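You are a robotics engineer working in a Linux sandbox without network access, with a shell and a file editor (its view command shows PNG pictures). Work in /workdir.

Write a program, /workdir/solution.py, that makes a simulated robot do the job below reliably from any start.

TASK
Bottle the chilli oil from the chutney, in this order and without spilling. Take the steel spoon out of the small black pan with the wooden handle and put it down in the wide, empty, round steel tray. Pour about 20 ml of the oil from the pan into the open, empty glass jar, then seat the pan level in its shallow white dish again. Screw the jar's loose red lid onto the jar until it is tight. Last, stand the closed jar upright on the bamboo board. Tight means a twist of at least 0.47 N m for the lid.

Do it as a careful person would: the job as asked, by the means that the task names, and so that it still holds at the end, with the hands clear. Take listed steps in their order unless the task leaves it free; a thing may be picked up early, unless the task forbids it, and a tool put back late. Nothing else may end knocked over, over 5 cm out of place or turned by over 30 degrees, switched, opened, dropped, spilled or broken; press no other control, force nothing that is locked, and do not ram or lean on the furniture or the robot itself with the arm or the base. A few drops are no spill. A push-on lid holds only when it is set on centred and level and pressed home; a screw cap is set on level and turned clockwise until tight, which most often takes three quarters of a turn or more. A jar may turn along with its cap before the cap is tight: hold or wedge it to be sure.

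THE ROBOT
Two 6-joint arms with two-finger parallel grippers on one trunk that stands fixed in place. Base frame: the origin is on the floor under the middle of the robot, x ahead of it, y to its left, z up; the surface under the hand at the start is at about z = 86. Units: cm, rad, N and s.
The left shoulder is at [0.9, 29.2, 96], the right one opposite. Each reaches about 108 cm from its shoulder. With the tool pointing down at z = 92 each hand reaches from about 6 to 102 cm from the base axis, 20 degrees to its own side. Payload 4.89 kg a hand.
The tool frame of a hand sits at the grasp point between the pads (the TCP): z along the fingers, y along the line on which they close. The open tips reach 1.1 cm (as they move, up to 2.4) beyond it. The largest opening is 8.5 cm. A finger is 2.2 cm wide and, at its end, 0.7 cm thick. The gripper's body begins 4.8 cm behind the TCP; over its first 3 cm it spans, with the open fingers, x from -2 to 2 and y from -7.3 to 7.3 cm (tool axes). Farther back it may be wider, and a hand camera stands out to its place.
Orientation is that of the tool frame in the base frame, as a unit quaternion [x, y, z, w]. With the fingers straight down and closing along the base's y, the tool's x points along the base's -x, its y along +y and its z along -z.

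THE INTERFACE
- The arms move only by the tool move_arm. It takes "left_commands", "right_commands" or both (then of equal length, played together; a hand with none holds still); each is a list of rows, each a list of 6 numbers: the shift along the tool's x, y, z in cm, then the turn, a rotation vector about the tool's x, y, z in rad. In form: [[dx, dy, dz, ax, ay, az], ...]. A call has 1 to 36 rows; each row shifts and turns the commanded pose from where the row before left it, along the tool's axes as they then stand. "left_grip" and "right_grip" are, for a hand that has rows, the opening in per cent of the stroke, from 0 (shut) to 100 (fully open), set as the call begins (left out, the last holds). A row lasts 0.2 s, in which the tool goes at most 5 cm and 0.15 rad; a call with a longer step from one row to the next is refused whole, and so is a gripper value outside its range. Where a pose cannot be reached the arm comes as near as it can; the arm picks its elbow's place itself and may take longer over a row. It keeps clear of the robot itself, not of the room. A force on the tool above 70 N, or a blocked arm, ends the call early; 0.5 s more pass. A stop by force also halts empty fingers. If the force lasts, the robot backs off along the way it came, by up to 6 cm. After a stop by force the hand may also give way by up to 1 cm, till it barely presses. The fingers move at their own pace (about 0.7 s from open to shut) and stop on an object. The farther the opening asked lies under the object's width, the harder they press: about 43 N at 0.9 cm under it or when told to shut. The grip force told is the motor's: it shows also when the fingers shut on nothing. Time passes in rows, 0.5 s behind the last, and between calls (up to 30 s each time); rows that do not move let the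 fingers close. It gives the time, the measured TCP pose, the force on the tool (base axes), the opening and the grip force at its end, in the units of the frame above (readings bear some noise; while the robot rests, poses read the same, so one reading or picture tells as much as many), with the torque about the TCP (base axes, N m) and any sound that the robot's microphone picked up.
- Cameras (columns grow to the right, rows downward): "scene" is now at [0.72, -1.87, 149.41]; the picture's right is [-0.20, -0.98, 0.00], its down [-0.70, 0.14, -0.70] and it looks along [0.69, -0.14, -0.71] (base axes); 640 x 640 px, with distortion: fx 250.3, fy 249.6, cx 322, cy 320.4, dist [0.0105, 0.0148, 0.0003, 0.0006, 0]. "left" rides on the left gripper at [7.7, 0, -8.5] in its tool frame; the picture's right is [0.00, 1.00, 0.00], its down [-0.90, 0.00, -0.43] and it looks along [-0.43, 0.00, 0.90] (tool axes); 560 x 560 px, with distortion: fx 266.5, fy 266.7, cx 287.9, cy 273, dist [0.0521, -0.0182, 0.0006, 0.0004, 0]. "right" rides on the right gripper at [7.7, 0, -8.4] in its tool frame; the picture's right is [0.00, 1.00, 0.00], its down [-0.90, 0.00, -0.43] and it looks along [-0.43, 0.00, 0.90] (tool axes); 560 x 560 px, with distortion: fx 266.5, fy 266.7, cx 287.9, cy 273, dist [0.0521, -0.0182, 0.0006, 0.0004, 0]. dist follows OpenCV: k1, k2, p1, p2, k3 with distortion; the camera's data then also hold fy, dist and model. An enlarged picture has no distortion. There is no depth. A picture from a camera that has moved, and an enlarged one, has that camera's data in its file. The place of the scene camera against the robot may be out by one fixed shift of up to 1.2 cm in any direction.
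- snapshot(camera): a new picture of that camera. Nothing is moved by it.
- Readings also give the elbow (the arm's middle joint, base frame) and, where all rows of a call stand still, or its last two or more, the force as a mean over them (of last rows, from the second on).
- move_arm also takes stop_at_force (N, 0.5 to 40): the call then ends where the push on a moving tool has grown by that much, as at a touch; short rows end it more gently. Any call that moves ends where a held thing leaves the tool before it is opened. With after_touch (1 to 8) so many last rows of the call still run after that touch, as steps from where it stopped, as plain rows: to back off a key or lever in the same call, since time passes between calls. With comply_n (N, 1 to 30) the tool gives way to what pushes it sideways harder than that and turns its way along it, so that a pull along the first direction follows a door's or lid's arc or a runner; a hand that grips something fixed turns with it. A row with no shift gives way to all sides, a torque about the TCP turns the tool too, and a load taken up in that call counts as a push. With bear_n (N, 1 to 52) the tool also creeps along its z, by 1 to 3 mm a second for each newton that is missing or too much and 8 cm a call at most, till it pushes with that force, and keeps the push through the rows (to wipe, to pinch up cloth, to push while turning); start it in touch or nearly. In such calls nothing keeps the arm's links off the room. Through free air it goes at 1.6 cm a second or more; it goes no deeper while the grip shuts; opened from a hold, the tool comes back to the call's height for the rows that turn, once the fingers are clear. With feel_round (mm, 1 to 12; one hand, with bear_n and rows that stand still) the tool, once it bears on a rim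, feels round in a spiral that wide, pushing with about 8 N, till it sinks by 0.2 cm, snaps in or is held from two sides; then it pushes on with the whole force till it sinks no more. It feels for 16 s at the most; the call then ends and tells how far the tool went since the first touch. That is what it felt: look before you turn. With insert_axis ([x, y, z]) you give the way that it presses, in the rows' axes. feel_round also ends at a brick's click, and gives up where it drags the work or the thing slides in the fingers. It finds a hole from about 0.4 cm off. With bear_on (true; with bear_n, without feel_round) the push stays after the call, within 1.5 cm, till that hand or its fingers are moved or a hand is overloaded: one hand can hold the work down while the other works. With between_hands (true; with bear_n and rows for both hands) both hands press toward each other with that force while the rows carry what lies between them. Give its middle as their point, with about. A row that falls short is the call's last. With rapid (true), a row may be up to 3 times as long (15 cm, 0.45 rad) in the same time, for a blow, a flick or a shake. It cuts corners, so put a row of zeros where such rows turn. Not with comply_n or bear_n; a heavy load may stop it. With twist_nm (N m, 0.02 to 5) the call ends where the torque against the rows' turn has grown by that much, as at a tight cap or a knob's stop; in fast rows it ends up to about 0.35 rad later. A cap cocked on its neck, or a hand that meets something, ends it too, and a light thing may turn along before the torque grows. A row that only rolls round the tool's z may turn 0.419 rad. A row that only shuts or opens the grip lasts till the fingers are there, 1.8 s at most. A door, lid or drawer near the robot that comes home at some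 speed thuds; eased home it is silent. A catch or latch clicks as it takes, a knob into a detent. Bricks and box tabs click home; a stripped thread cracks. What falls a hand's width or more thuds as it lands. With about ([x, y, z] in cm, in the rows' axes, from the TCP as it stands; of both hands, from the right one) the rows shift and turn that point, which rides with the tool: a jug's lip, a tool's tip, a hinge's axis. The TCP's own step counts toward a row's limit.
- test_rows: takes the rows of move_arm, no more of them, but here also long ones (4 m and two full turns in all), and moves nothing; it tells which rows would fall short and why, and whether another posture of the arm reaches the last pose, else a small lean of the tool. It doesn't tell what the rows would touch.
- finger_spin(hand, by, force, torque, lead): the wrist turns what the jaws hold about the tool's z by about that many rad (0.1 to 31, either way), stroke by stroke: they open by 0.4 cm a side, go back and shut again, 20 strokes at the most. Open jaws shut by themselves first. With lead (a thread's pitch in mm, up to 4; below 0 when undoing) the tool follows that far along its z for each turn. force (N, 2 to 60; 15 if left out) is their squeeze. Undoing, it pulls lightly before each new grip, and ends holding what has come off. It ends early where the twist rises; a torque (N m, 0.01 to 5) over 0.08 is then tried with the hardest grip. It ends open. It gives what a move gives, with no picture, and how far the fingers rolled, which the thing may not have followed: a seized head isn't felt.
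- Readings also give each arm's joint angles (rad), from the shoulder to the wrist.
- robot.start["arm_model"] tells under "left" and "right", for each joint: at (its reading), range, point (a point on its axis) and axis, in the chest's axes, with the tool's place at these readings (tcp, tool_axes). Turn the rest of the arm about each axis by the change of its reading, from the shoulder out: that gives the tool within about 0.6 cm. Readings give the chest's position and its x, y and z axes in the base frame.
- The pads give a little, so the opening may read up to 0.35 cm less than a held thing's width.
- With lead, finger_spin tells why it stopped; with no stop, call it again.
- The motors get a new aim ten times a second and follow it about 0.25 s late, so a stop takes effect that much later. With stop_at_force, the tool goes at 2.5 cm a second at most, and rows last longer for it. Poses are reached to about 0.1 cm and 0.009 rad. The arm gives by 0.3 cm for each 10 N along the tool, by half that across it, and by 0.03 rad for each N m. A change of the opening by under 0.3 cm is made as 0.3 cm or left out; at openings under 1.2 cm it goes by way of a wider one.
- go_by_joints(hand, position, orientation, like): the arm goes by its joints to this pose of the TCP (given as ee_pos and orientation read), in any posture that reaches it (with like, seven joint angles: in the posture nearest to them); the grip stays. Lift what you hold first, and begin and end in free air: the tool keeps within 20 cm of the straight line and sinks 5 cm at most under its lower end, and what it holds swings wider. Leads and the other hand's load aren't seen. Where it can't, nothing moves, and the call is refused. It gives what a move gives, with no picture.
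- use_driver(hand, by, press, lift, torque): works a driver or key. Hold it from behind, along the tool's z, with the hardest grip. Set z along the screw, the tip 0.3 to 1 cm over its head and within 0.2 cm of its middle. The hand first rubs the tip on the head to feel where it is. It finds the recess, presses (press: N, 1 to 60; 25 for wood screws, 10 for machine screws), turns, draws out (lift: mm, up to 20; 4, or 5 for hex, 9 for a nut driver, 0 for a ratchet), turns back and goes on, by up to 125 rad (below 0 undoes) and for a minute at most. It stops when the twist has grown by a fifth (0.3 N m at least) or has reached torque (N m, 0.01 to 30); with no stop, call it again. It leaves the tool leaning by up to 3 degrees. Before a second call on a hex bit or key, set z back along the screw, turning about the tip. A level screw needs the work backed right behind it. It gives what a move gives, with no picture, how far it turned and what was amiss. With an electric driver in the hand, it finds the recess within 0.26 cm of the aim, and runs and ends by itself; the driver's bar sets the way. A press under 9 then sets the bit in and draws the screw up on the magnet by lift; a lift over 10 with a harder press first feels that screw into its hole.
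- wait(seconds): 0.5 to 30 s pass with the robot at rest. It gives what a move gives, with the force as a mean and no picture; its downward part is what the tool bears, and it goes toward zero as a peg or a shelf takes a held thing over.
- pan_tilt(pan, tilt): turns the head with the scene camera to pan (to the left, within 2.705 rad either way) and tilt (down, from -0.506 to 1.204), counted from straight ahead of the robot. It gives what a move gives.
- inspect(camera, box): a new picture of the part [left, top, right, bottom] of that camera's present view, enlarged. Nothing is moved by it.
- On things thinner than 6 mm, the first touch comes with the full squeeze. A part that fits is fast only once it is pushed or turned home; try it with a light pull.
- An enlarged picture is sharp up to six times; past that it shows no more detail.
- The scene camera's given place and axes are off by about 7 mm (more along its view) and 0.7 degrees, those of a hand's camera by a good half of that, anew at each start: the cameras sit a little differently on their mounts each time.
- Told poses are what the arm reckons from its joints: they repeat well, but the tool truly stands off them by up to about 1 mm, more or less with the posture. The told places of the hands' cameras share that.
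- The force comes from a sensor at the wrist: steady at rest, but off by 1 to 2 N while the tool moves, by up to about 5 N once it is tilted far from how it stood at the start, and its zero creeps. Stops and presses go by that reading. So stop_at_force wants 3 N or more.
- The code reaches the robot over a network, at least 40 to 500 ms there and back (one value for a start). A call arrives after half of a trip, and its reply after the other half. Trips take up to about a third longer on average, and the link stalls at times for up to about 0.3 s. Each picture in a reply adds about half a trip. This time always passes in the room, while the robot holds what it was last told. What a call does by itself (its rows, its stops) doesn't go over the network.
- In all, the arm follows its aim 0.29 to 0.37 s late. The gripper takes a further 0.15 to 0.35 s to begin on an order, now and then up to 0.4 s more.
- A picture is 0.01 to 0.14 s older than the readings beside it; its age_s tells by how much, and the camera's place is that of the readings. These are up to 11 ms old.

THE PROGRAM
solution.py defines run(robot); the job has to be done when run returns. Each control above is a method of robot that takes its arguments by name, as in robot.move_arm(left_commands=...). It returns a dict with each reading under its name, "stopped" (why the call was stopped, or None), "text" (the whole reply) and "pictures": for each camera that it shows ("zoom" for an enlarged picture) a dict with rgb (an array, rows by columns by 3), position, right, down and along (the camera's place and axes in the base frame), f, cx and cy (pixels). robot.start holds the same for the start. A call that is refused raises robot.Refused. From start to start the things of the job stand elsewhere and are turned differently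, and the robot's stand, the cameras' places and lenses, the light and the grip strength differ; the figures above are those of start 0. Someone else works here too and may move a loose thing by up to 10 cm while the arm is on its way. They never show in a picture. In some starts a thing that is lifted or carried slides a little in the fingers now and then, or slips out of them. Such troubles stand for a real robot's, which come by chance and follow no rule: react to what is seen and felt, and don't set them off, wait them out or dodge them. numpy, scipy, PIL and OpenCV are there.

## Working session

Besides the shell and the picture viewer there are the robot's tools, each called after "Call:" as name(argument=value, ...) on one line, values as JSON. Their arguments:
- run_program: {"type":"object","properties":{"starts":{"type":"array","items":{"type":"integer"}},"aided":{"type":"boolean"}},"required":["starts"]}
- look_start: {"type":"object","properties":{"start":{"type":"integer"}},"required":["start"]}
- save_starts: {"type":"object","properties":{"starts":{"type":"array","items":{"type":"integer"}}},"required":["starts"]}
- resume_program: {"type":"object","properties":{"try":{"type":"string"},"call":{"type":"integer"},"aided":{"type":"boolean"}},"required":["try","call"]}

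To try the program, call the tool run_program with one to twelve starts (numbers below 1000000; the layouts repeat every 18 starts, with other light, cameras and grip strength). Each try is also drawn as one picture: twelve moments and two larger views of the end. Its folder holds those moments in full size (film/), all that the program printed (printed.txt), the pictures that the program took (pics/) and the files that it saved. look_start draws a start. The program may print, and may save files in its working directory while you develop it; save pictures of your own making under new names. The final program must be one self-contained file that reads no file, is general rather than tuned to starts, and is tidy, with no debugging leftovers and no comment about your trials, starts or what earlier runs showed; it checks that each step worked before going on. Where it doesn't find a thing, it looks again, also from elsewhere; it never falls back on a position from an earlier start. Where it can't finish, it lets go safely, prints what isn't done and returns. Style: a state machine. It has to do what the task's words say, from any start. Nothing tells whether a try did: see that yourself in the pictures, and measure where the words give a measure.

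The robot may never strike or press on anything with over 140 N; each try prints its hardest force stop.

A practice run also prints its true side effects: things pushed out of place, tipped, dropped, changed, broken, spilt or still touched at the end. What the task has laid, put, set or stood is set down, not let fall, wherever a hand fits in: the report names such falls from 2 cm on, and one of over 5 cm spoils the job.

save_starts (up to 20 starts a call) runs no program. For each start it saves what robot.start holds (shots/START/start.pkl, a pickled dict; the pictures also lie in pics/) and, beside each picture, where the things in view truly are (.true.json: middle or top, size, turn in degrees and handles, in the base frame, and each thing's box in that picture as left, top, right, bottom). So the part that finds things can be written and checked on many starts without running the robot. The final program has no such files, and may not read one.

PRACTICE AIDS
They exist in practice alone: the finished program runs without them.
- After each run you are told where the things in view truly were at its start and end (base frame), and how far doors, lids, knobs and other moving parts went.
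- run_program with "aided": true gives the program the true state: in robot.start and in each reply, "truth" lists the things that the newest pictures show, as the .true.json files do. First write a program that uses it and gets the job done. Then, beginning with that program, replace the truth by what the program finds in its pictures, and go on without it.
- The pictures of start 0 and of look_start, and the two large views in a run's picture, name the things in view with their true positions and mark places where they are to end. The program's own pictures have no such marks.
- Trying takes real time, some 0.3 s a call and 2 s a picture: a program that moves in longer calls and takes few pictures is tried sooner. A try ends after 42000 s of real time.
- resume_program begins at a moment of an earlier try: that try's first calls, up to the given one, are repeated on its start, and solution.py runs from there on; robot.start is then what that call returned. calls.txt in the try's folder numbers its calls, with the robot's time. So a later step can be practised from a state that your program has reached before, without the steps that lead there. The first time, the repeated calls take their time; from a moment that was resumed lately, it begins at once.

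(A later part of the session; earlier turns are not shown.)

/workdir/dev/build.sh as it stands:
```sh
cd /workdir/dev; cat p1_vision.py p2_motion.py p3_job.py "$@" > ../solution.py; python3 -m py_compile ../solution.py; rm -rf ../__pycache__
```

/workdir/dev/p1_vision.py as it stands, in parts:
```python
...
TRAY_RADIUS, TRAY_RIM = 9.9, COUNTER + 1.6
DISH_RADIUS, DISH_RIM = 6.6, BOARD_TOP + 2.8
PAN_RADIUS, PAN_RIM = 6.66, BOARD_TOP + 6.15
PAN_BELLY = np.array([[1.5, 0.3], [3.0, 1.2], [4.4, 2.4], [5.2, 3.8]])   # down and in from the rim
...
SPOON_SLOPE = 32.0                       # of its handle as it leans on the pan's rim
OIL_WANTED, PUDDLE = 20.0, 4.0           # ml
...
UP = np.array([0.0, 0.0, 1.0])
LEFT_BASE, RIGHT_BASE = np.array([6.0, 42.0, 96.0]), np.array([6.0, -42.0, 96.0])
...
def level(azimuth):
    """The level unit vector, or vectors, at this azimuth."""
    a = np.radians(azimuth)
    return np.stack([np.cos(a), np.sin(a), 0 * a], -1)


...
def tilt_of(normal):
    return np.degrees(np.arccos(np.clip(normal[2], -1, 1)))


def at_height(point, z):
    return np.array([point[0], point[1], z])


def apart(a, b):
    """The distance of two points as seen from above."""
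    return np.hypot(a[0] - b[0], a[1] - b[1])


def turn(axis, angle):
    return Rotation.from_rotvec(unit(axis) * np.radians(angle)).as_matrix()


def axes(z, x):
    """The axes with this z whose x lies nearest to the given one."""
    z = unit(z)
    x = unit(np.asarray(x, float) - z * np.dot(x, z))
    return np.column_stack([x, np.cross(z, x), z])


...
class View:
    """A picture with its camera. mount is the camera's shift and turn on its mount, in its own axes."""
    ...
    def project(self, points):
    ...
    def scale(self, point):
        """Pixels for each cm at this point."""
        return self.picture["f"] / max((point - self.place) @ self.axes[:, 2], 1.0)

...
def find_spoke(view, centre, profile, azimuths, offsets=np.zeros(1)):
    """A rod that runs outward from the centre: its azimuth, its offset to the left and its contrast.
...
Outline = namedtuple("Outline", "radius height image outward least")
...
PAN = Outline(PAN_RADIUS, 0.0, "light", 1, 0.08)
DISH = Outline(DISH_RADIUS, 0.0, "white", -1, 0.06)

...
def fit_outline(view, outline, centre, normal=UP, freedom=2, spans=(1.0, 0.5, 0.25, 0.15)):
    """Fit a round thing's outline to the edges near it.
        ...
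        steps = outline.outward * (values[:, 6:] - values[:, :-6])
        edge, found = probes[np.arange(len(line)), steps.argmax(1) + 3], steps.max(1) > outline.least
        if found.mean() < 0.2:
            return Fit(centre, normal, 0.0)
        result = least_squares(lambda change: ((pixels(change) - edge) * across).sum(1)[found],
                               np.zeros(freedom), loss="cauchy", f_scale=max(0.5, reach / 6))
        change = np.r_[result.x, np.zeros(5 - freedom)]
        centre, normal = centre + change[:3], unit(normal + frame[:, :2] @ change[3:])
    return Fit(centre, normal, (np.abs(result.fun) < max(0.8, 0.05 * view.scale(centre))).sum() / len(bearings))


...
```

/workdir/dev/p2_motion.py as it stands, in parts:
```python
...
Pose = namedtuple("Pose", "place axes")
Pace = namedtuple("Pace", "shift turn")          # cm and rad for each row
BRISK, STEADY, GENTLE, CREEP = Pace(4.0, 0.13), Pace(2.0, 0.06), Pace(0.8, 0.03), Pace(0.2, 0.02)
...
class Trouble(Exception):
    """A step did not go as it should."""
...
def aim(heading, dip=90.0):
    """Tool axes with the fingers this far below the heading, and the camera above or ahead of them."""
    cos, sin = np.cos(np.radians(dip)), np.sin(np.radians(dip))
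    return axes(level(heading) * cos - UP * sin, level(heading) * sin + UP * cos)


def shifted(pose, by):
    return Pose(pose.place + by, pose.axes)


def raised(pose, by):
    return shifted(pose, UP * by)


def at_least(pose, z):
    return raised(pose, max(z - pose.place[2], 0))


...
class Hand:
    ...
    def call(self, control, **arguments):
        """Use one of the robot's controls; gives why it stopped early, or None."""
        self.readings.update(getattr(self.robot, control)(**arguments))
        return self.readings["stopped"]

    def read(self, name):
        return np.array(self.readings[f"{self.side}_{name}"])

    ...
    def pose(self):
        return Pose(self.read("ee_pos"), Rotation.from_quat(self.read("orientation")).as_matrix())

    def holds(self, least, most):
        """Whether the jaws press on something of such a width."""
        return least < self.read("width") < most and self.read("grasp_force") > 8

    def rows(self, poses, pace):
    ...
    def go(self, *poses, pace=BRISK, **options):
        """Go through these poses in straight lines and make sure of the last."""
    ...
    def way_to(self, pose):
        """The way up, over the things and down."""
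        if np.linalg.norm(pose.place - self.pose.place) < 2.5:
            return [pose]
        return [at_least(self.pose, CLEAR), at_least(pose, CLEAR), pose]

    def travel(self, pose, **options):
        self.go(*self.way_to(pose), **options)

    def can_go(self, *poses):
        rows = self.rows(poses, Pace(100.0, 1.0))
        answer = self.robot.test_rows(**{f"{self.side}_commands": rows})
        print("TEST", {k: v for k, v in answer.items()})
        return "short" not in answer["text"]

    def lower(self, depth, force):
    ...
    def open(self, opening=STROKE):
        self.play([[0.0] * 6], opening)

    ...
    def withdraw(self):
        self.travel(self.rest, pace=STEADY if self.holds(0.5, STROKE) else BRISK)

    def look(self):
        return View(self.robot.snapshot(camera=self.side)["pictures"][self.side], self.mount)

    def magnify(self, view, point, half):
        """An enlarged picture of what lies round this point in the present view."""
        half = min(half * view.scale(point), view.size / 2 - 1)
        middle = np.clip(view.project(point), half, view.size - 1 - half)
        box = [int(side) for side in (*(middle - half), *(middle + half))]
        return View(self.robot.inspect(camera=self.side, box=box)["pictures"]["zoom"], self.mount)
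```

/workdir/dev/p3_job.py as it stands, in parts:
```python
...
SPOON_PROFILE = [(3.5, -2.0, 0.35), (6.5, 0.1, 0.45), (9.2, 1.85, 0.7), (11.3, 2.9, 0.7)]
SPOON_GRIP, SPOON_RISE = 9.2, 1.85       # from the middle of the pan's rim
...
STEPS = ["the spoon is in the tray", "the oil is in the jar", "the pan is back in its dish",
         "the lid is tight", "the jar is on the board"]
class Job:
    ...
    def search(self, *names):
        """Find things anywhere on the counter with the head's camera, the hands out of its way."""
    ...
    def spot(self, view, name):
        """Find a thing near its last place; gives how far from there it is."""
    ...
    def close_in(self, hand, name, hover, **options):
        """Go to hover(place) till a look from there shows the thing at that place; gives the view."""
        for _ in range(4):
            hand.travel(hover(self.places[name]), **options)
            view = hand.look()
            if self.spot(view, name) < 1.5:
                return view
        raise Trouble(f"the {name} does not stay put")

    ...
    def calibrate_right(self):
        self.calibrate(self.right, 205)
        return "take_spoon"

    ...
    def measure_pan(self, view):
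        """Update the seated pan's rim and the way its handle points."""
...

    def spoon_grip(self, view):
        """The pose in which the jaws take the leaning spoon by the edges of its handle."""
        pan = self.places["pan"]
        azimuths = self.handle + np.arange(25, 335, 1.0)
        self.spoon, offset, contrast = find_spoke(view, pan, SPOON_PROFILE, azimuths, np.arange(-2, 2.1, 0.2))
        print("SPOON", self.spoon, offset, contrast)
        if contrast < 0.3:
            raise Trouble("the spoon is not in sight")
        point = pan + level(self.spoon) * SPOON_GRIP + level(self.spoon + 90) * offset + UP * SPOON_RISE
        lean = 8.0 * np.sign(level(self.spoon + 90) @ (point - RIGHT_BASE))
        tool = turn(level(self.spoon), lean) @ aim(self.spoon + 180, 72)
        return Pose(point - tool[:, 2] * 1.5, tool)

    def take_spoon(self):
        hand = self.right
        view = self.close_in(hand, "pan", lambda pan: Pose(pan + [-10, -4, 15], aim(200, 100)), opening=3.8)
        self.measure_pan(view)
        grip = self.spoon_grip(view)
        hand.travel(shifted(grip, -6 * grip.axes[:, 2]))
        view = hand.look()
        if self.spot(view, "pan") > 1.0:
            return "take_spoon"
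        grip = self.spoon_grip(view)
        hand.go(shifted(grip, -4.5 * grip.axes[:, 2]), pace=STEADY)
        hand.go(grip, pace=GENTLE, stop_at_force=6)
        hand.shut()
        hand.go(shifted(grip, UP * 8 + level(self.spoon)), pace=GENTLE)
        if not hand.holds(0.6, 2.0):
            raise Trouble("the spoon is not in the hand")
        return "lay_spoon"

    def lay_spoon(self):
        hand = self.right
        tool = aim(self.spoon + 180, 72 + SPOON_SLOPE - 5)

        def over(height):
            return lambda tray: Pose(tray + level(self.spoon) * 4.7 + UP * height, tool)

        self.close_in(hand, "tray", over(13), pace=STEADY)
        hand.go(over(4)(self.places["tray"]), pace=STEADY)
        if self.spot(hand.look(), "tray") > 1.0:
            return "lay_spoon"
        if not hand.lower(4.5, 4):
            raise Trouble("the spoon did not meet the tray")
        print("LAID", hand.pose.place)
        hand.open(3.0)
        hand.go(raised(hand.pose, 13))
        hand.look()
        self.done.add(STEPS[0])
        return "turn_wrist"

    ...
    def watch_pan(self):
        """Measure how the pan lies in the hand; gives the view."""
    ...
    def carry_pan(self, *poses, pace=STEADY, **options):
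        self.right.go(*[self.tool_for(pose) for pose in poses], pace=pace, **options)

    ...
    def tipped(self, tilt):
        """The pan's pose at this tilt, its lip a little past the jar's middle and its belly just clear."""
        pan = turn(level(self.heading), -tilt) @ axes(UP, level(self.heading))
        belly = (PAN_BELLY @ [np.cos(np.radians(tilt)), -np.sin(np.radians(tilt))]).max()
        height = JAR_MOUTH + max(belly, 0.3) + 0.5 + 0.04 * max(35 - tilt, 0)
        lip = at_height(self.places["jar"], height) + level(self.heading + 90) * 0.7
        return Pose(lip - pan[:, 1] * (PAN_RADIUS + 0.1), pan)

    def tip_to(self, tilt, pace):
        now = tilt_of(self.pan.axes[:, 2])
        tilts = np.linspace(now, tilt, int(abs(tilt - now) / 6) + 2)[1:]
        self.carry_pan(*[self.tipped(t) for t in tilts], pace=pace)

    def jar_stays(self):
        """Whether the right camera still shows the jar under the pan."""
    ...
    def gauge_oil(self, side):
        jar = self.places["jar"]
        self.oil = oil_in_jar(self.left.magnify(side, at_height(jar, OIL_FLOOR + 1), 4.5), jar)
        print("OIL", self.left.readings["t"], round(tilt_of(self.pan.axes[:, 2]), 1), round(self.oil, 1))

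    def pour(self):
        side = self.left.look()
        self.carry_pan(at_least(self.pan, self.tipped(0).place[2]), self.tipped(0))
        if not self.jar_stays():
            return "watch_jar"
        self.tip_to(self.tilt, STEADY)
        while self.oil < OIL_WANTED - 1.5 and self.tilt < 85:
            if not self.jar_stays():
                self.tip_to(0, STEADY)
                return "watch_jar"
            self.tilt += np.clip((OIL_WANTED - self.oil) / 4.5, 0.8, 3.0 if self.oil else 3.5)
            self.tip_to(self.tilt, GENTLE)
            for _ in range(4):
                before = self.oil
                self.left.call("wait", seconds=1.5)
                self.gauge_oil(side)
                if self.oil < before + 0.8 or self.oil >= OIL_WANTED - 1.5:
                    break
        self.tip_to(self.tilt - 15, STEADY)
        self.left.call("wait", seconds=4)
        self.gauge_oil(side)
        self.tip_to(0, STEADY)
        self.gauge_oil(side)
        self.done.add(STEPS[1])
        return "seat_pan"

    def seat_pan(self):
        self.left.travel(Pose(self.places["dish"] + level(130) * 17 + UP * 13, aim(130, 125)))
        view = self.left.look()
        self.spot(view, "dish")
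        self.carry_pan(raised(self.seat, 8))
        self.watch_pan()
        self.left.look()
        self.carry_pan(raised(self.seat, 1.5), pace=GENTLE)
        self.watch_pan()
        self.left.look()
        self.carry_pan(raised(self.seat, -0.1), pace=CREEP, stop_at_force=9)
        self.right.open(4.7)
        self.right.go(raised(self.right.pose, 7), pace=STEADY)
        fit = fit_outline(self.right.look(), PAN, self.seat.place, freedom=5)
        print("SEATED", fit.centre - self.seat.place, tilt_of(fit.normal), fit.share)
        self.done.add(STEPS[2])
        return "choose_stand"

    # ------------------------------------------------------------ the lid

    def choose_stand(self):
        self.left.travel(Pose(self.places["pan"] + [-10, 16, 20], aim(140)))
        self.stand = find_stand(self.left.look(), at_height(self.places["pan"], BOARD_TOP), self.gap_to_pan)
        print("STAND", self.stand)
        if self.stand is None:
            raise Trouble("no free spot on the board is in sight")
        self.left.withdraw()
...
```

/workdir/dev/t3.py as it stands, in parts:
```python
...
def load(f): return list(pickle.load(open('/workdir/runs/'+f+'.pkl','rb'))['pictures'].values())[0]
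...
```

View /tmp/m.png

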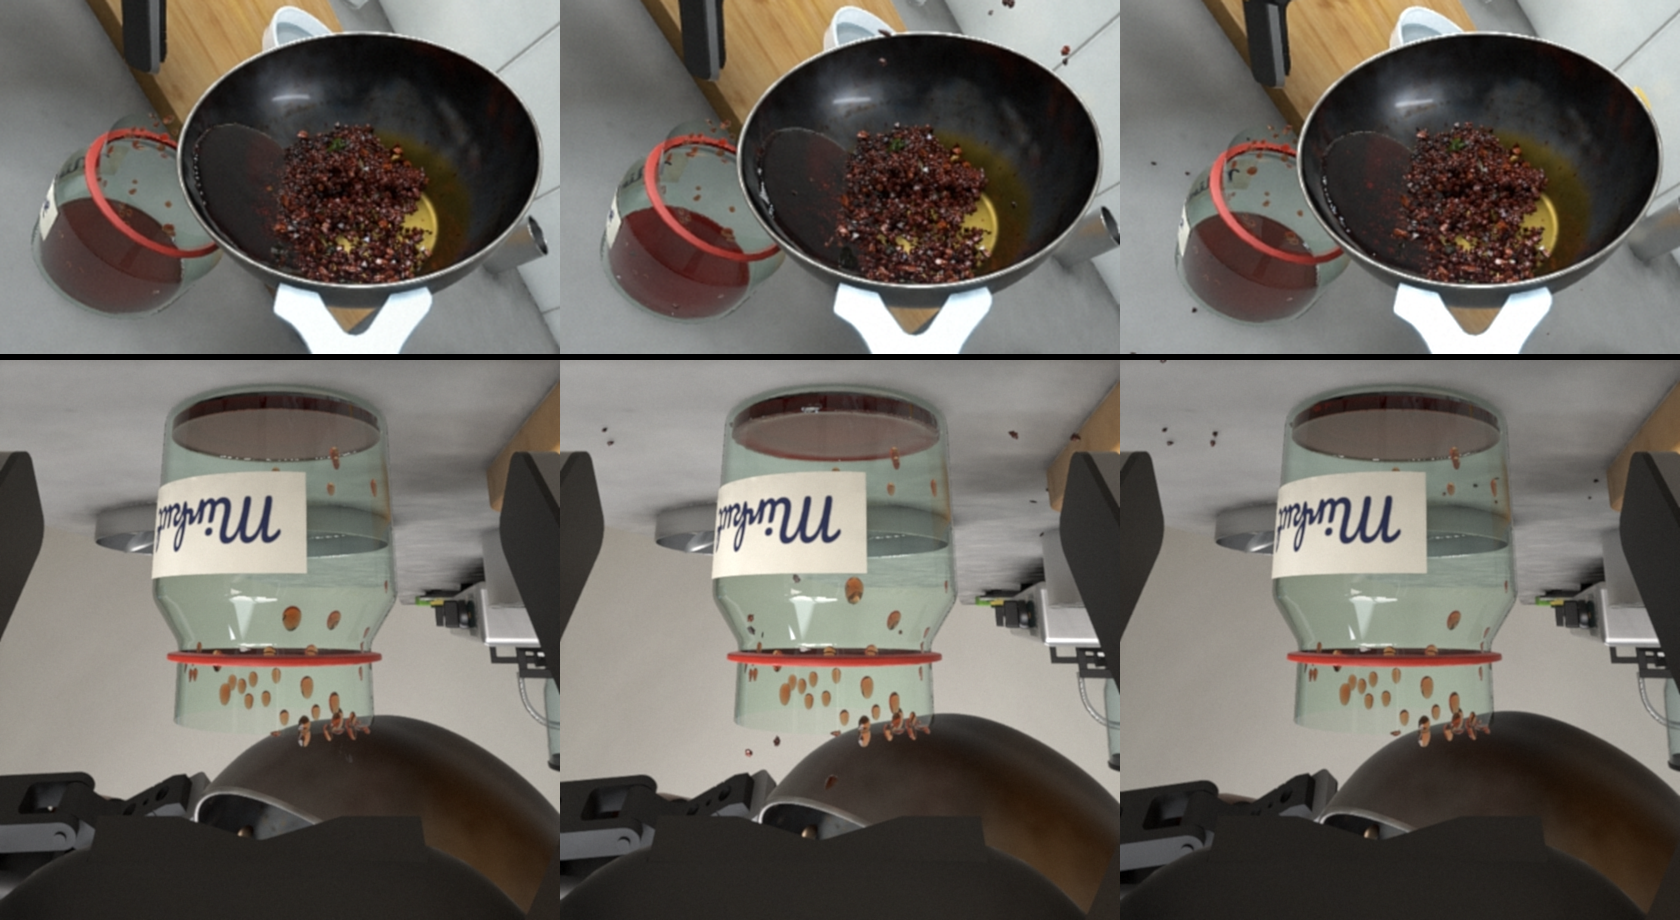

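```bash
cd /workdir/dev; grep -ho '"name": "flowered dish"[^}]*' ../shots/*/pics/*.true.json ../runs/*/pics/*.true.json 2>/dev/null | head -2
cat > lib.py <<'EOF'
import json, glob, time, sys
exec(open('/workdir/dev/p1_vision.py').read()+open('/workdir/dev/p2_motion.py').read()+open('/workdir/dev/p3_job.py').read())
from PIL import Image
np.set_printoptions(precision=2,suppress=True,linewidth=200)
def pic(run,n):
    f=glob.glob(f'/workdir/runs/{run:03d}_*/pics/{n:03d}_*.png')[0] if isinstance(run,int) else run
    d=json.load(open(f[:-4]+'.json')); d['rgb']=np.array(Image.open(f).convert('RGB')); return d
def mnt(*a): return np.r_[a[:3],np.radians(a[3:])]
def draw(view,pts,col=(0,255,0),k=1,im=None):
    im=cv2.resize(view.picture['rgb'],None,fx=k,fy=k,interpolation=cv2.INTER_CUBIC) if im is None else im
    for u in view.project(np.reshape(pts,(-1,3))): cv2.circle(im,tuple(((u+.5)*k-.5).round().astype(int).tolist()),1,col,-1)
    return im
def circle(c,r,step=6): return c+r*level(np.arange(0,360,step))
def save(ims,f='/tmp/m.png'): Image.fromarray(np.hstack(ims)).save(f)
EOF
cat > t5.py <<'EOF'
from lib import *
ML,MR=mnt(0.2,-0.25,-0.17,-0.26,-0.04,-0.06),mnt(0.26,-0.32,0.15,0.03,-0.07,-0.09)
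ims=[]
for n,m in ((150,ML),(78,MR),(76,MR)):
    v=View(pic(10,n),m); c=np.array([82.4,0.3,90.6]) if n==150 else np.array([82.45,0.2,90.6])
    for r in (6.2,6.4,6.6,6.8):
        f=fit_outline(v,DISH._replace(radius=r),c); print(n,r,f.centre,round(f.share,2))
    im=draw(v,circle(c,6.6),k=3); u=(v.project(c)*3).astype(int); ims.append(im[u[1]-200:u[1]+300,u[0]-280:u[0]+280])
save(ims)
EOF
python3 t5.py
```

```text
150 6.2 [83.04  0.09 90.6 ] 0.41
150 6.4 [82.38  0.73 90.6 ] 0.2
150 6.6 [82.24  0.52 90.6 ] 0.27
150 6.8 [82.31  0.29 90.6 ] 0.86
78 6.2 [81.64 -0.06 90.6 ] 0.34
78 6.4 [81.85  0.09 90.6 ] 0.29
78 6.6 [82.05  0.19 90.6 ] 0.26
78 6.8 [82.58  0.41 90.6 ] 0.31
76 6.2 [81.6  -0.07 90.6 ] 0.26
76 6.4 [81.81  0.05 90.6 ] 0.18
76 6.6 [82.05  0.12 90.6 ] 0.15
76 6.8 [82.58  0.4  90.6 ] 0.22
```

View /tmp/m.png

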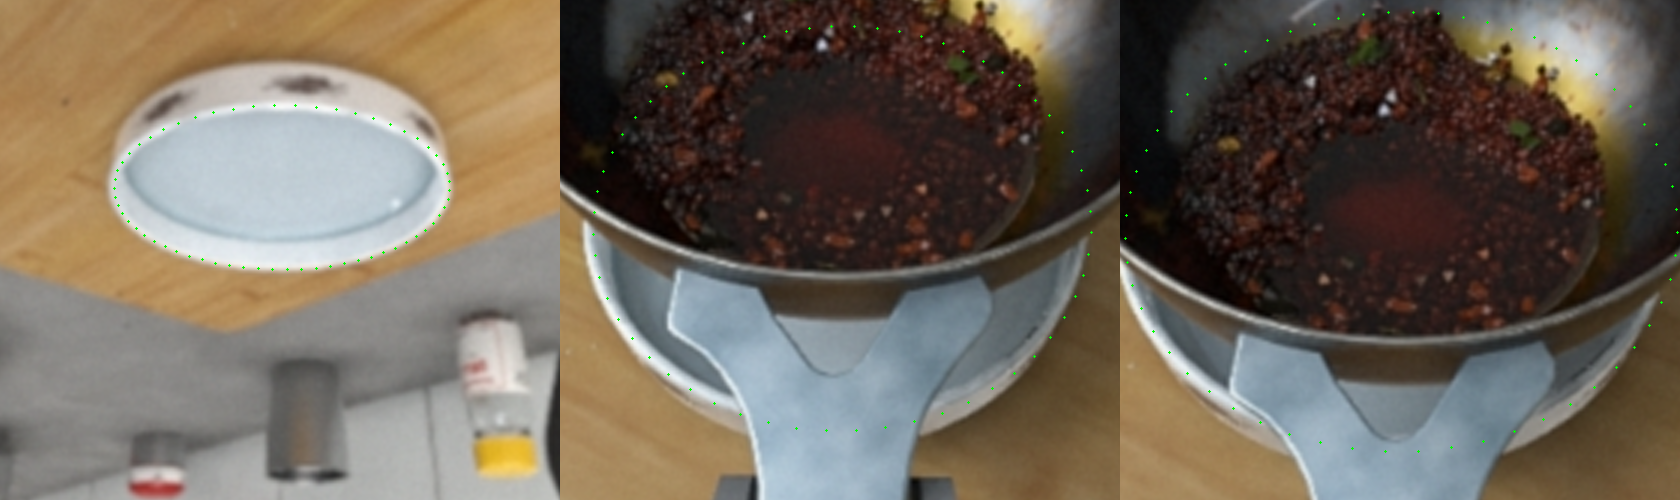

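```bash
cd /workdir/dev; cat > ed.py <<'EOF'
import re,sys
def sub(f,a,b):
    s=open('/workdir/dev/'+f).read(); assert s.count(a)==1,(f,a,s.count(a)); open('/workdir/dev/'+f,'w').write(s.replace(a,b))
def fn(f,name,new):
    """replace a def (method or function) by name"""
    s=open('/workdir/dev/'+f).read()
    m=re.search(r'^( *)def '+name+r'\(.*?(?=\n+\1(?:def |@|# ---)|\n\n\n|\n*\Z)',s,re.S|re.M); assert m,name
    open('/workdir/dev/'+f,'w').write(s[:m.start()]+new.strip('\n')+s[m.end():])
V,M,J='p1_vision.py','p2_motion.py','p3_job.py'
EOF
python3 - <<'EOF'
from ed import *
sub(V,"DISH_RADIUS, DISH_RIM = 6.6,","DISH_RADIUS, DISH_RIM = 6.8,")
sub(V,"Outline(DISH_RADIUS, 0.0,","Outline(DISH_RADIUS, 2.7,")
sub(V,"max(0.8, 0.05 * view.scale(centre))","max(1.2, 0.06 * view.scale(centre))")
sub(V,"BOARD_TOP + 6.15","BOARD_TOP + 6.2")
fn(M,'can_go','''
    def can_go(self, *poses):
        answer = self.robot.test_rows(**{f"{self.side}_commands": self.rows(poses, Pace(100.0, 1.0))})
        if "every row is in reach" not in answer["text"]: print("TEST", answer["text"])
        return "every row is in reach" in answer["text"]
''')
fn(M,'travel','''
    def travel(self, pose, **options):
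        way = self.way_to(pose)
        if not self.can_go(*way):
            raise Trouble(f"the {self.side} hand cannot reach there")
        self.go(*way, **options)
''')
fn(J,'spoon_grip','''
    def spoon_grip(self, view):
        """The pose in which the jaws take the leaning spoon by the edges of its handle."""
        pan = self.places["pan"]
        azimuths = self.handle + np.arange(25, 335, 1.0)
        self.spoon, offset, contrast = find_spoke(view, pan, SPOON_PROFILE, azimuths, np.arange(-2, 2.1, 0.2))
        print("SPOON", self.spoon, offset, contrast)
        if contrast < 0.5:
            raise Trouble("the spoon is not in sight")
        point = pan + level(self.spoon) * SPOON_GRIP + level(self.spoon + 90) * offset + UP * SPOON_RISE
        square = aim(self.spoon + 180, 90 - SPOON_SLOPE)
        outward = -np.sign(level(self.spoon + 90) @ (point - RIGHT_BASE))
        for lean in 0, 3, 6, 12:
            tool = turn(square[:, 0], lean * outward) @ square
            grip = Pose(point - tool[:, 2] * 1.5, tool)
            if self.right.can_go(shifted(grip, -7.5 * tool[:, 2]), grip, raised(grip, 8)):
                return grip
        raise Trouble("the spoon is out of reach")
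''')
fn(J,'take_spoon','''
    def take_spoon(self):
        hand = self.right
        view = self.close_in(hand, "pan", lambda pan: Pose(pan + [-10, -4, 15], aim(200, 100)), opening=3.8)
        self.measure_pan(view)
        grip = self.spoon_grip(view)
        hand.travel(shifted(grip, -7 * grip.axes[:, 2]))
        view = hand.look()
        if self.spot(view, "pan") > 1.0:
            return "take_spoon"
        grip = self.spoon_grip(view)
        hand.go(shifted(grip, -4.5 * grip.axes[:, 2]), pace=STEADY)
        hand.go(grip, pace=GENTLE, stop_at_force=6)
        hand.open(0.9)
        print("WIDTH", hand.read("width"), hand.read("grasp_force"))
        hand.go(raised(grip, 7), pace=GENTLE)
        if not hand.holds(0.6, 2.0):
            raise Trouble("the spoon is not in the hand")
        return "lay_spoon"
''')
sub(J,"tool = aim(self.spoon + 180, 72 + SPOON_SLOPE - 5)","tool = aim(self.spoon + 180, 88)")
sub(J,'print("LAID", hand.pose.place)','print("LAID", hand.pose.place, hand.read("width"))')
sub(J,"hand.go(raised(hand.pose, 13))","hand.go(shifted(hand.pose, UP * 14 - level(self.spoon) * 3))")
fn(J,'pour','''
    def pour(self):
        side = self.left.look()
        self.carry_pan(at_least(self.pan, self.tipped(0).place[2]), self.tipped(0))
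        if not self.jar_stays():
            return "watch_jar"
        self.tip_to(self.tilt, STEADY)
        while self.oil < OIL_WANTED and self.tilt < 85:
            if not self.jar_stays():
                self.tip_to(0, STEADY)
                return "watch_jar"
            self.tilt += np.clip((OIL_WANTED + 1 - self.oil) / 4.5, 0.8, 3.0 if self.oil else 3.5)
            self.tip_to(self.tilt, GENTLE)
            for _ in range(4):
                before = self.oil
                self.left.call("wait", seconds=1.5)
                self.gauge_oil(side)
                if self.oil < before + 0.8 or self.oil >= OIL_WANTED:
                    break
        self.tip_to(self.tilt - 15, STEADY)
        self.left.call("wait", seconds=3)
        self.gauge_oil(side)
        self.left.magnify(side, self.places["jar"], 6)
        self.tip_to(0, STEADY)
        self.gauge_oil(side)
        self.watch_pan()
        self.done.add(STEPS[1])
        self.left.withdraw()
        return "seat_pan"
''')
fn(J,'seat_pan','''
    def seat_pan(self):
        self.carry_pan(at_least(self.pan, self.seat.place[2] + 8), raised(self.seat, 8))
        dish = fit_outline(self.watch_pan(), DISH, self.places["dish"], spans=(0.8, 0.4, 0.2))
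        print("DISH", dish.centre - self.places["dish"], dish.share)
        if dish.share < 0.15 or apart(dish.centre, self.places["dish"]) > 0.7:
            return "find_dish"
        self.carry_pan(raised(self.seat, 2.5), pace=GENTLE)
        self.watch_pan()
        self.carry_pan(raised(self.seat, -0.1), pace=CREEP, stop_at_force=9)
        print("FORCE", self.right.read("force"))
        self.right.open(4.7)
        self.right.go(raised(self.right.pose, 7), pace=STEADY)
        fit = fit_outline(self.right.look(), PAN, self.seat.place, freedom=5)
        print("SEATED", fit.centre - self.seat.place, tilt_of(fit.normal), fit.share)
        self.done.add(STEPS[2])
        return "choose_stand"

    def find_dish(self):
        self.right.withdraw()
        self.close_in(self.left, "dish", lambda dish: Pose(dish + level(150) * 9 + UP * 15, aim(150, 105)))
        self.left.withdraw()
        self.seat = Pose(at_height(self.places["dish"], self.seat.place[2]), self.seat.axes)
        self.places["pan"] = self.seat.place
        return "seat_pan"
''')
sub(J,"        for _ in range(4):\n            hand.travel(hover","        for _ in range(4):\n            hand.travel(hover") 
open('tail.py','a').write('''
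def print(*a):
    with open('log.txt', 'a') as f: f.write(' '.join(str(round(float(x), 2)) if isinstance(x, (float, np.floating)) else str(x) for x in a) + '\\n')
''')
EOF
sh build.sh tail.py
```

```text
(no output)
```

Call:
run_program(starts=[1,5,9,13])

```text
start 1: the program ran to its end; ended at 375 s after 250 calls; force stops 0; side effects: none; picture: runs/012_start1/film.png
truly, at the start (base frame, cm): steel spoon middle [87.7, 0.0, 93.0], turned -84.0 degrees; spice tin lid middle [52.7, -18.6, 86.8], turned 157.0 degrees; tempering pan middle [81.2, 3.1, 91.7], turned -90.0 degrees; chutney jar middle [59.5, 4.8, 90.4], turned 25.0 degrees; dish top [87.4, 5.4, 88.6], turned -90.0 degrees; bamboo board middle [86.3, 8.5, 86.9], turned -94.0 degrees; lid middle [57.0, 27.0, 86.7], turned -90.0 degrees
truly, at the end (base frame, cm): steel spoon middle [52.5, -17.1, 87.1], turned -81.0 degrees; spice tin lid middle [52.7, -18.2, 86.8], turned 157.0 degrees; tempering pan middle [81.6, 4.1, 91.7], turned -97.0 degrees; chutney jar middle [79.4, 23.9, 92.2], turned 64.0 degrees; dish top [87.4, 5.4, 88.6], turned -90.0 degrees; bamboo board middle [86.3, 8.5, 86.9], turned -94.0 degrees; rock salt cup middle [75.3, -36.5, 88.2], turned -90.0 degrees; turmeric cup middle [79.2, -31.1, 88.2], turned -90.0 degrees; split gram cup middle [79.2, -41.9, 88.2], turned -90.0 degrees; round spice tin middle [81.0, -36.5, 88.6], turned -90.0 degrees; lid middle [55.6, 27.0, 86.7], turned -91.0 degrees; chilli flakes cup middle [85.6, -33.1, 88.2], turned -90.0 degrees; cumin seeds cup middle [85.6, -39.9, 88.2], turned -90.0 degrees
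truly, parts that move: left counter cupboard door turns from 0 (shut) to 94 (open) degrees: 0 at the start, 0 to 0 on the way, 0 at the end; top left counter drawer slides from 0 (shut) to 705 (open) mm: 0 at the start, 0 to 0 on the way, 0 at the end; second left counter drawer slides from 0 (shut) to 705 (open) mm: 0 at the start, 0 to 0 on the way, 0 at the end

start 5: the program ran to its end; ended at 157 s after 109 calls; force stops 0; side effects: none; picture: runs/012_start5/film.png
truly, at the start (base frame, cm): steel spoon middle [82.7, -5.1, 93.0], turned -84.0 degrees; spice tin lid middle [46.3, -28.5, 86.8], turned 123.0 degrees; tempering pan middle [76.2, -1.9, 91.7], turned -90.0 degrees; chutney jar middle [40.7, 18.1, 90.4], turned 110.0 degrees; dish top [82.4, 0.3, 88.6], turned -90.0 degrees; bamboo board middle [81.3, 3.5, 86.9], turned -94.0 degrees; lid middle [52.0, 22.0, 86.7], turned -90.0 degrees; garlic clove middle [68.2, 39.2, 87.0], turned -142.0 degrees; garlic clove middle [71.4, 37.3, 87.0], turned -90.0 degrees; garlic clove middle [68.8, 42.9, 87.0], turned 126.0 degrees; small steel plate middle [71.0, 40.5, 86.8], turned -90.0 degrees; garlic clove middle [74.0, 39.9, 87.0], turned 2.0 degrees; garlic clove middle [72.5, 43.0, 87.0], turned 94.0 degrees
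truly, at the end (base frame, cm): steel spoon middle [46.6, -27.3, 87.1], turned -89.0 degrees; spice tin lid middle [46.3, -28.4, 86.8], turned 123.0 degrees; tempering pan middle [76.2, -1.8, 91.7], turned -91.0 degrees; chutney jar middle [40.7, 18.1, 90.4], turned 110.0 degrees; dish top [82.4, 0.3, 88.6], turned -90.0 degrees; bamboo board middle [81.3, 3.5, 86.9], turned -94.0 degrees; rock salt cup middle [70.3, -41.5, 88.2], turned -90.0 degrees; turmeric cup middle [74.2, -36.1, 88.2], turned -90.0 degrees; round spice tin middle [76.0, -41.5, 88.6], turned -90.0 degrees; split gram cup middle [74.2, -46.9, 88.2], turned -90.0 degrees; chilli flakes cup middle [80.6, -38.2, 88.2], turned -90.0 degrees; cumin seeds cup middle [80.6, -44.9, 88.2], turned -90.0 degrees; lid middle [52.0, 22.0, 86.7], turned -90.0 degrees; garlic clove middle [68.2, 39.2, 87.0], turned -142.0 degrees
truly, parts that move: right counter cupboard door turns from 0 (shut) to 94 (open) degrees: 0 at the start, 0 to 0 on the way, 0 at the end

start 9: the program ran to its end; ended at 304 s after 217 calls; force stops 0; side effects: none; picture: runs/012_start9/film.png
truly, at the start (base frame, cm): steel spoon middle [77.7, -5.0, 93.0], turned -84.0 degrees; spice tin lid middle [45.0, -41.4, 86.8], turned -114.0 degrees; tempering pan middle [71.2, -1.9, 91.7], turned -90.0 degrees; chutney jar middle [34.2, 16.1, 90.4], turned 77.0 degrees; dish top [77.4, 0.4, 88.6], turned -90.0 degrees; bamboo board middle [76.3, 3.5, 86.9], turned -94.0 degrees; lid middle [47.0, 22.0, 86.7], turned -90.0 degrees
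truly, at the end (base frame, cm): steel spoon middle [45.1, -40.8, 87.1], turned -82.0 degrees; spice tin lid middle [45.0, -41.2, 86.8], turned -113.0 degrees; tempering pan middle [71.7, -1.6, 91.7], turned -91.0 degrees; chutney jar middle [69.3, 19.1, 92.2], turned 79.0 degrees; dish top [77.4, 0.4, 88.6], turned -90.0 degrees; bamboo board middle [76.3, 3.5, 86.9], turned -94.0 degrees; rock salt cup middle [65.3, -41.5, 88.2], turned -90.0 degrees; turmeric cup middle [69.2, -36.1, 88.2], turned -90.0 degrees; round spice tin middle [71.0, -41.5, 88.6], turned -90.0 degrees; split gram cup middle [69.2, -46.9, 88.2], turned -90.0 degrees; chilli flakes cup middle [75.6, -38.1, 88.2], turned -90.0 degrees; cumin seeds cup middle [75.6, -44.9, 88.2], turned -90.0 degrees; garlic clove middle [63.2, 39.2, 87.0], turned -142.0 degrees; garlic clove middle [63.8, 42.9, 87.0], turned 126.0 degrees; garlic clove middle [66.4, 37.3, 87.0], turned -90.0 degrees; small steel plate middle [66.0, 40.5, 86.8], turned -90.0 degrees
truly, parts that move: small burner knob turns from 0 (shut) to 160 (open) degrees: 0 at the start, 0 to 0 on the way, 0 at the end; right counter cupboard door turns from 0 (shut) to 94 (open) degrees: 0 at the start, 0 to 0 on the way, 0 at the end; top left counter drawer slides from 0 (shut) to 705 (open) mm: 0 at the start, 0 to 0 on the way, 0 at the end; second left counter drawer slides from 0 (shut) to 705 (open) mm: 0 at the start, 0 to 0 on the way, 0 at the end

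start 13: the program ran to its end; ended at 357 s after 259 calls; force stops 0; side effects: none; picture: runs/012_start13/film.png
truly, at the start (base frame, cm): steel spoon middle [77.7, -10.0, 93.0], turned -84.0 degrees; spice tin lid middle [47.1, -47.5, 86.8], turned -80.0 degrees; tempering pan middle [71.2, -6.9, 91.7], turned -90.0 degrees; chutney jar middle [45.6, -4.5, 90.4], turned 136.0 degrees; dish top [77.4, -4.6, 88.6], turned -90.0 degrees; bamboo board middle [76.3, -1.5, 86.9], turned -94.0 degrees; lid middle [47.0, 17.0, 86.7], turned -90.0 degrees
truly, at the end (base frame, cm): steel spoon middle [46.5, -46.1, 87.1], turned -80.0 degrees; spice tin lid middle [47.1, -47.0, 86.8], turned -80.0 degrees; tempering pan middle [72.1, -6.6, 91.7], turned -90.0 degrees; chutney jar middle [69.1, 13.6, 92.2], turned 130.0 degrees; dish top [77.4, -4.6, 88.6], turned -90.0 degrees; bamboo board middle [76.3, -1.5, 86.9], turned -94.0 degrees; turmeric cup middle [69.2, -41.1, 88.2], turned -90.0 degrees; rock salt cup middle [65.3, -46.5, 88.2], turned -90.0 degrees; round spice tin middle [71.0, -46.5, 88.6], turned -90.0 degrees; chilli flakes cup middle [75.6, -43.1, 88.2], turned -90.0 degrees; split gram cup middle [69.2, -51.9, 88.2], turned -90.0 degrees; cumin seeds cup middle [75.6, -49.9, 88.2], turned -90.0 degrees; garlic clove middle [63.2, 34.2, 87.0], turned -142.0 degrees; garlic clove middle [63.8, 37.9, 87.0], turned 126.0 degrees; flowered dish middle [77.4, -4.6, 89.2], turned -90.0 degrees; small steel bowl middle [63.0, 53.5, 88.0], turned -90.0 degrees
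truly, parts that move: small burner knob turns from 0 (shut) to 160 (open) degrees: 0 at the start, 0 to 0 on the way, 0 at the end; right counter cupboard door turns from 0 (shut) to 94 (open) degrees: 0 at the start, 0 to 0 on the way, 0 at the end; top left counter drawer slides from 0 (shut) to 705 (open) mm: 0 at the start, 0 to 0 on the way, 0 at the end; left counter cupboard door turns from 0 (shut) to 94 (open) degrees: 0 at the start, 0 to 0 on the way, 0 at the end; second left counter drawer slides from 0 (shut) to 705 (open) mm: 0 at the start, 0 to 0 on the way, 0 at the end
```

```bash
cd /workdir/runs; grep -v -E '^(CAL|HELD|RING)' 012_start1/log.txt | cut -c1-230
```

```text
    0 s  survey
{'pan': array([87.5 ,  5.75, 94.  ]), 'jar': array([59.75,  5.5 , 93.27]), 'lid': array([57.5 , 27.75, 87.5 ]), 'tray': array([ 52.75, -17.75,  87.6 ])}
    6 s  calibrate_left
SPOT jar [59.77  4.53 93.27] 1.0
SPOT jar [59.76  4.53 93.27] 1.0
SPOT jar [59.28  4.54 93.27] 1.0
SPOT jar [59.67  4.53 93.27] 1.0
SPOT jar [59.66  4.96 93.27] 0.99
MOUNT [-0.04 -0.21 -0.44] [ 0.11 -0.23 -0.11] 0.05
   31 s  calibrate_right
SPOT jar [59.49  4.75 93.27] 0.54
SPOT jar [59.31  4.92 93.27] 0.55
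SPOT jar [59.98  4.98 93.27] 0.42
SPOT jar [59.35  4.86 93.27] 0.52
SPOT jar [59.32  4.47 93.27] 0.39
MOUNT [-0.29  0.01  0.75] [0.11 0.05 0.08] 0.03
   51 s  take_spoon
SPOT pan [87.45  4.89 94.  ] 0.78
HANDLE 207.75 0.36 0.91
PAN [87.33  4.83 94.22]
SPOON 278.75 -0.4 1.54
TEST right hand would fall short: row 2, 4 (row 2: joint 3 at its end (1 is at the shoulder); short by 7.8 cm and 0.873 rad; no clear posture reaches the last pose from here; it does with the tool turned by [0.035, -0.227, -0.14] 
SPOT pan [87.5   4.71 94.22] 0.98
SPOON 275.75 -0.2 2.57
WIDTH 1.6 20.0
   68 s  lay_spoon
   TEXT 59 ['t: 79.5', "right joints allow a turn about the tool's z of: [1.396, -4.538]", "stopped in row 16 (right hand): the force on the tool changed by as much as was asked; the commanded pose now lies on the row's line, as f
LAID [ 53.33 -23.19  88.85] 1.6
   82 s  turn_wrist
   90 s  take_pan
SPOT pan [87.41  4.87 94.22] 1.0
HANDLE 200.75 0.31 1.03
PAN [87.44  4.89 94.14]
  106 s  watch_jar
SPOT jar [59.47  4.74 93.27] 1.0
  114 s  pour
OIL 123.9 27.7 0.0
OIL 127.6 30.9 0.0
OIL 131.5 34.6 0.0
OIL 135.4 38.0 0.0
OIL 139.2 41.6 0.0
OIL 142.9 44.9 0.0
OIL 146.9 48.4 4.0
OIL 149.2 48.4 8.4
OIL 151.6 48.4 9.8
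OIL 153.9 48.4 10.5
OIL 157.7 50.9 14.6
OIL 160.0 50.9 14.6
OIL 163.5 52.1 15.3
OIL 167.0 53.6 19.5
OIL 169.3 53.6 19.5
OIL 172.8 54.5 21.6
OIL 178.6 39.5 20.9
OIL 182.6 0.2 20.2
  187 s  seat_pan
DISH [0.54 0.57 0.  ] 0.45
  190 s  find_dish
SPOT dish [87.94  5.   90.6 ] 0.5
  204 s  seat_pan
DISH [-0.03  0.43  0.  ] 0.44
FORCE [ 0.7 -0.3 -1.6]
SEATED [ 0.08 -0.04  0.04] 0.4 1.0
  218 s  choose_stand
STAND [79.44 24.   87.8 ]
  226 s  hold_jar
SPOT jar [59.66  4.75 93.27] 0.95
SPOT jar [59.66  4.77 93.27] 0.86
SPOT jar [59.71  4.72 93.27] 0.67
  236 s  take_lid
SPOT jar [59.52  4.74 93.27] 0.7
SPOT lid [56.97 26.97 87.5 ] 1.0
SPOT lid [56.96 27.02 87.5 ] 1.0
  250 s  set_lid
LID [-0.04 -0.01 -0.67] [-0.    0.01  1.  ] 0.98
   TEXT 194 ['t: 252.0', "left joints allow a turn about the tool's z of: [1.222, -4.712]", 'stopped in row 6 (left hand): the held thing left the tool; the commanded pose is now the measured one']
         trouble: the left hand stopped: stopped in row 6 (left hand): the held thing left the tool; the commanded pose is now the measured one
  252 s  set_lid
LID [ 0.    0.   -0.45] [0. 0. 1.] 0.0
LID [ 2.46  4.24 -0.08] [-1. -0.  0.] 0.0
         trouble: the left hand fell short
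  258 s  set_lid
LID [ 0.    0.   -0.45] [0. 0. 1.] 0.0
         trouble: the left hand fell short
  260 s  set_lid
LID [ 0.    0.   -0.45] [0. 0. 1.] 0.0
LID [ 0.    0.   -0.45] [0. 0. 1.] 0.0
LID [ 0.2  -0.06 -3.94] [-0.09 -0.16  0.98] 0.74
RIGHT SEES Fit(centre=array([59.24,  4.72, 93.84]), normal=array([-0.12,  0.08,  0.99]), share=np.float64(0.3416666666666667)) [59.52  4.74 96.3 ]
SET False [-0.15  0.05 -1.85] [-0.1 -0.5  0.5]
  268 s  screw_lid
TURN 75 [59.33  4.77 95.97] [-0.6 -0.8  0.7] [ 0.1  -0.06  0.  ] [-0.13  0.15  0.08] None
TURN 150 [59.53  4.7  96.18] [-0.3 -0.8  0.9] [ 0.13 -0.02 -0.01] [-0.11  0.16  0.13] None
TURN 224 [59.49  4.7  95.74] [-0.7 -0.8  0.7] [ 0.12 -0.08 -0.01] [-0.09  0.22  0.25] None
TURN 298 [59.46  4.75 95.78] [-0.1 -0.7  0.8] [0.12 0.01 0.01] [-0.09  0.18  0.15] None
TURN 373 [59.51  4.71 95.23] [-0.1 -0.8  0.7] [0.12 0.01 0.  ] [-0.1   0.18  0.16] None
TURN 447 [59.51  4.76 94.82] [-0.4 -0.4  0.9] [ 0.07 -0.01  0.  ] [-0.11  0.18  0.16] None
TURN 522 [59.46  4.82 94.34] [-0.4 -0.6  0.7] [ 0.11 -0.04 -0.01] [-0.09  0.2   0.18] None
   TEXT 237 ['t: 352.6', "left joints allow a turn about the tool's z of: [1.571, -4.363]", 'stopped in row 2 (left hand): the torque grew by the amount asked; the commanded pose is now the measured one']
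TURN 524 [59.56  4.72 96.98] [-0.2  0.   0.7] [ 0.14  0.04 -0.24] [-0.14  0.09  0.36] stopped in row 2 (left hand): the torque grew by the amount asked; the commanded pose is now the measured one
LID [-0.21 -0.72 -2.99] [ 0.   -0.04  1.  ] 0.73
  353 s  carry_jar
   TEXT 245 ['t: 367.9', "left joints allow a turn about the tool's z of: [1.222, -4.712]", "stopped in row 13 (left hand): the force on the tool changed by as much as was asked; the commanded pose now lies on the row's line, as f
STOOD True [19.88 19.37  0.8 ]
FINAL Fit(centre=array([79.35, 23.79, 95.07]), normal=array([0., 0., 1.]), share=np.float64(0.8166666666666667))
The job is done.
```

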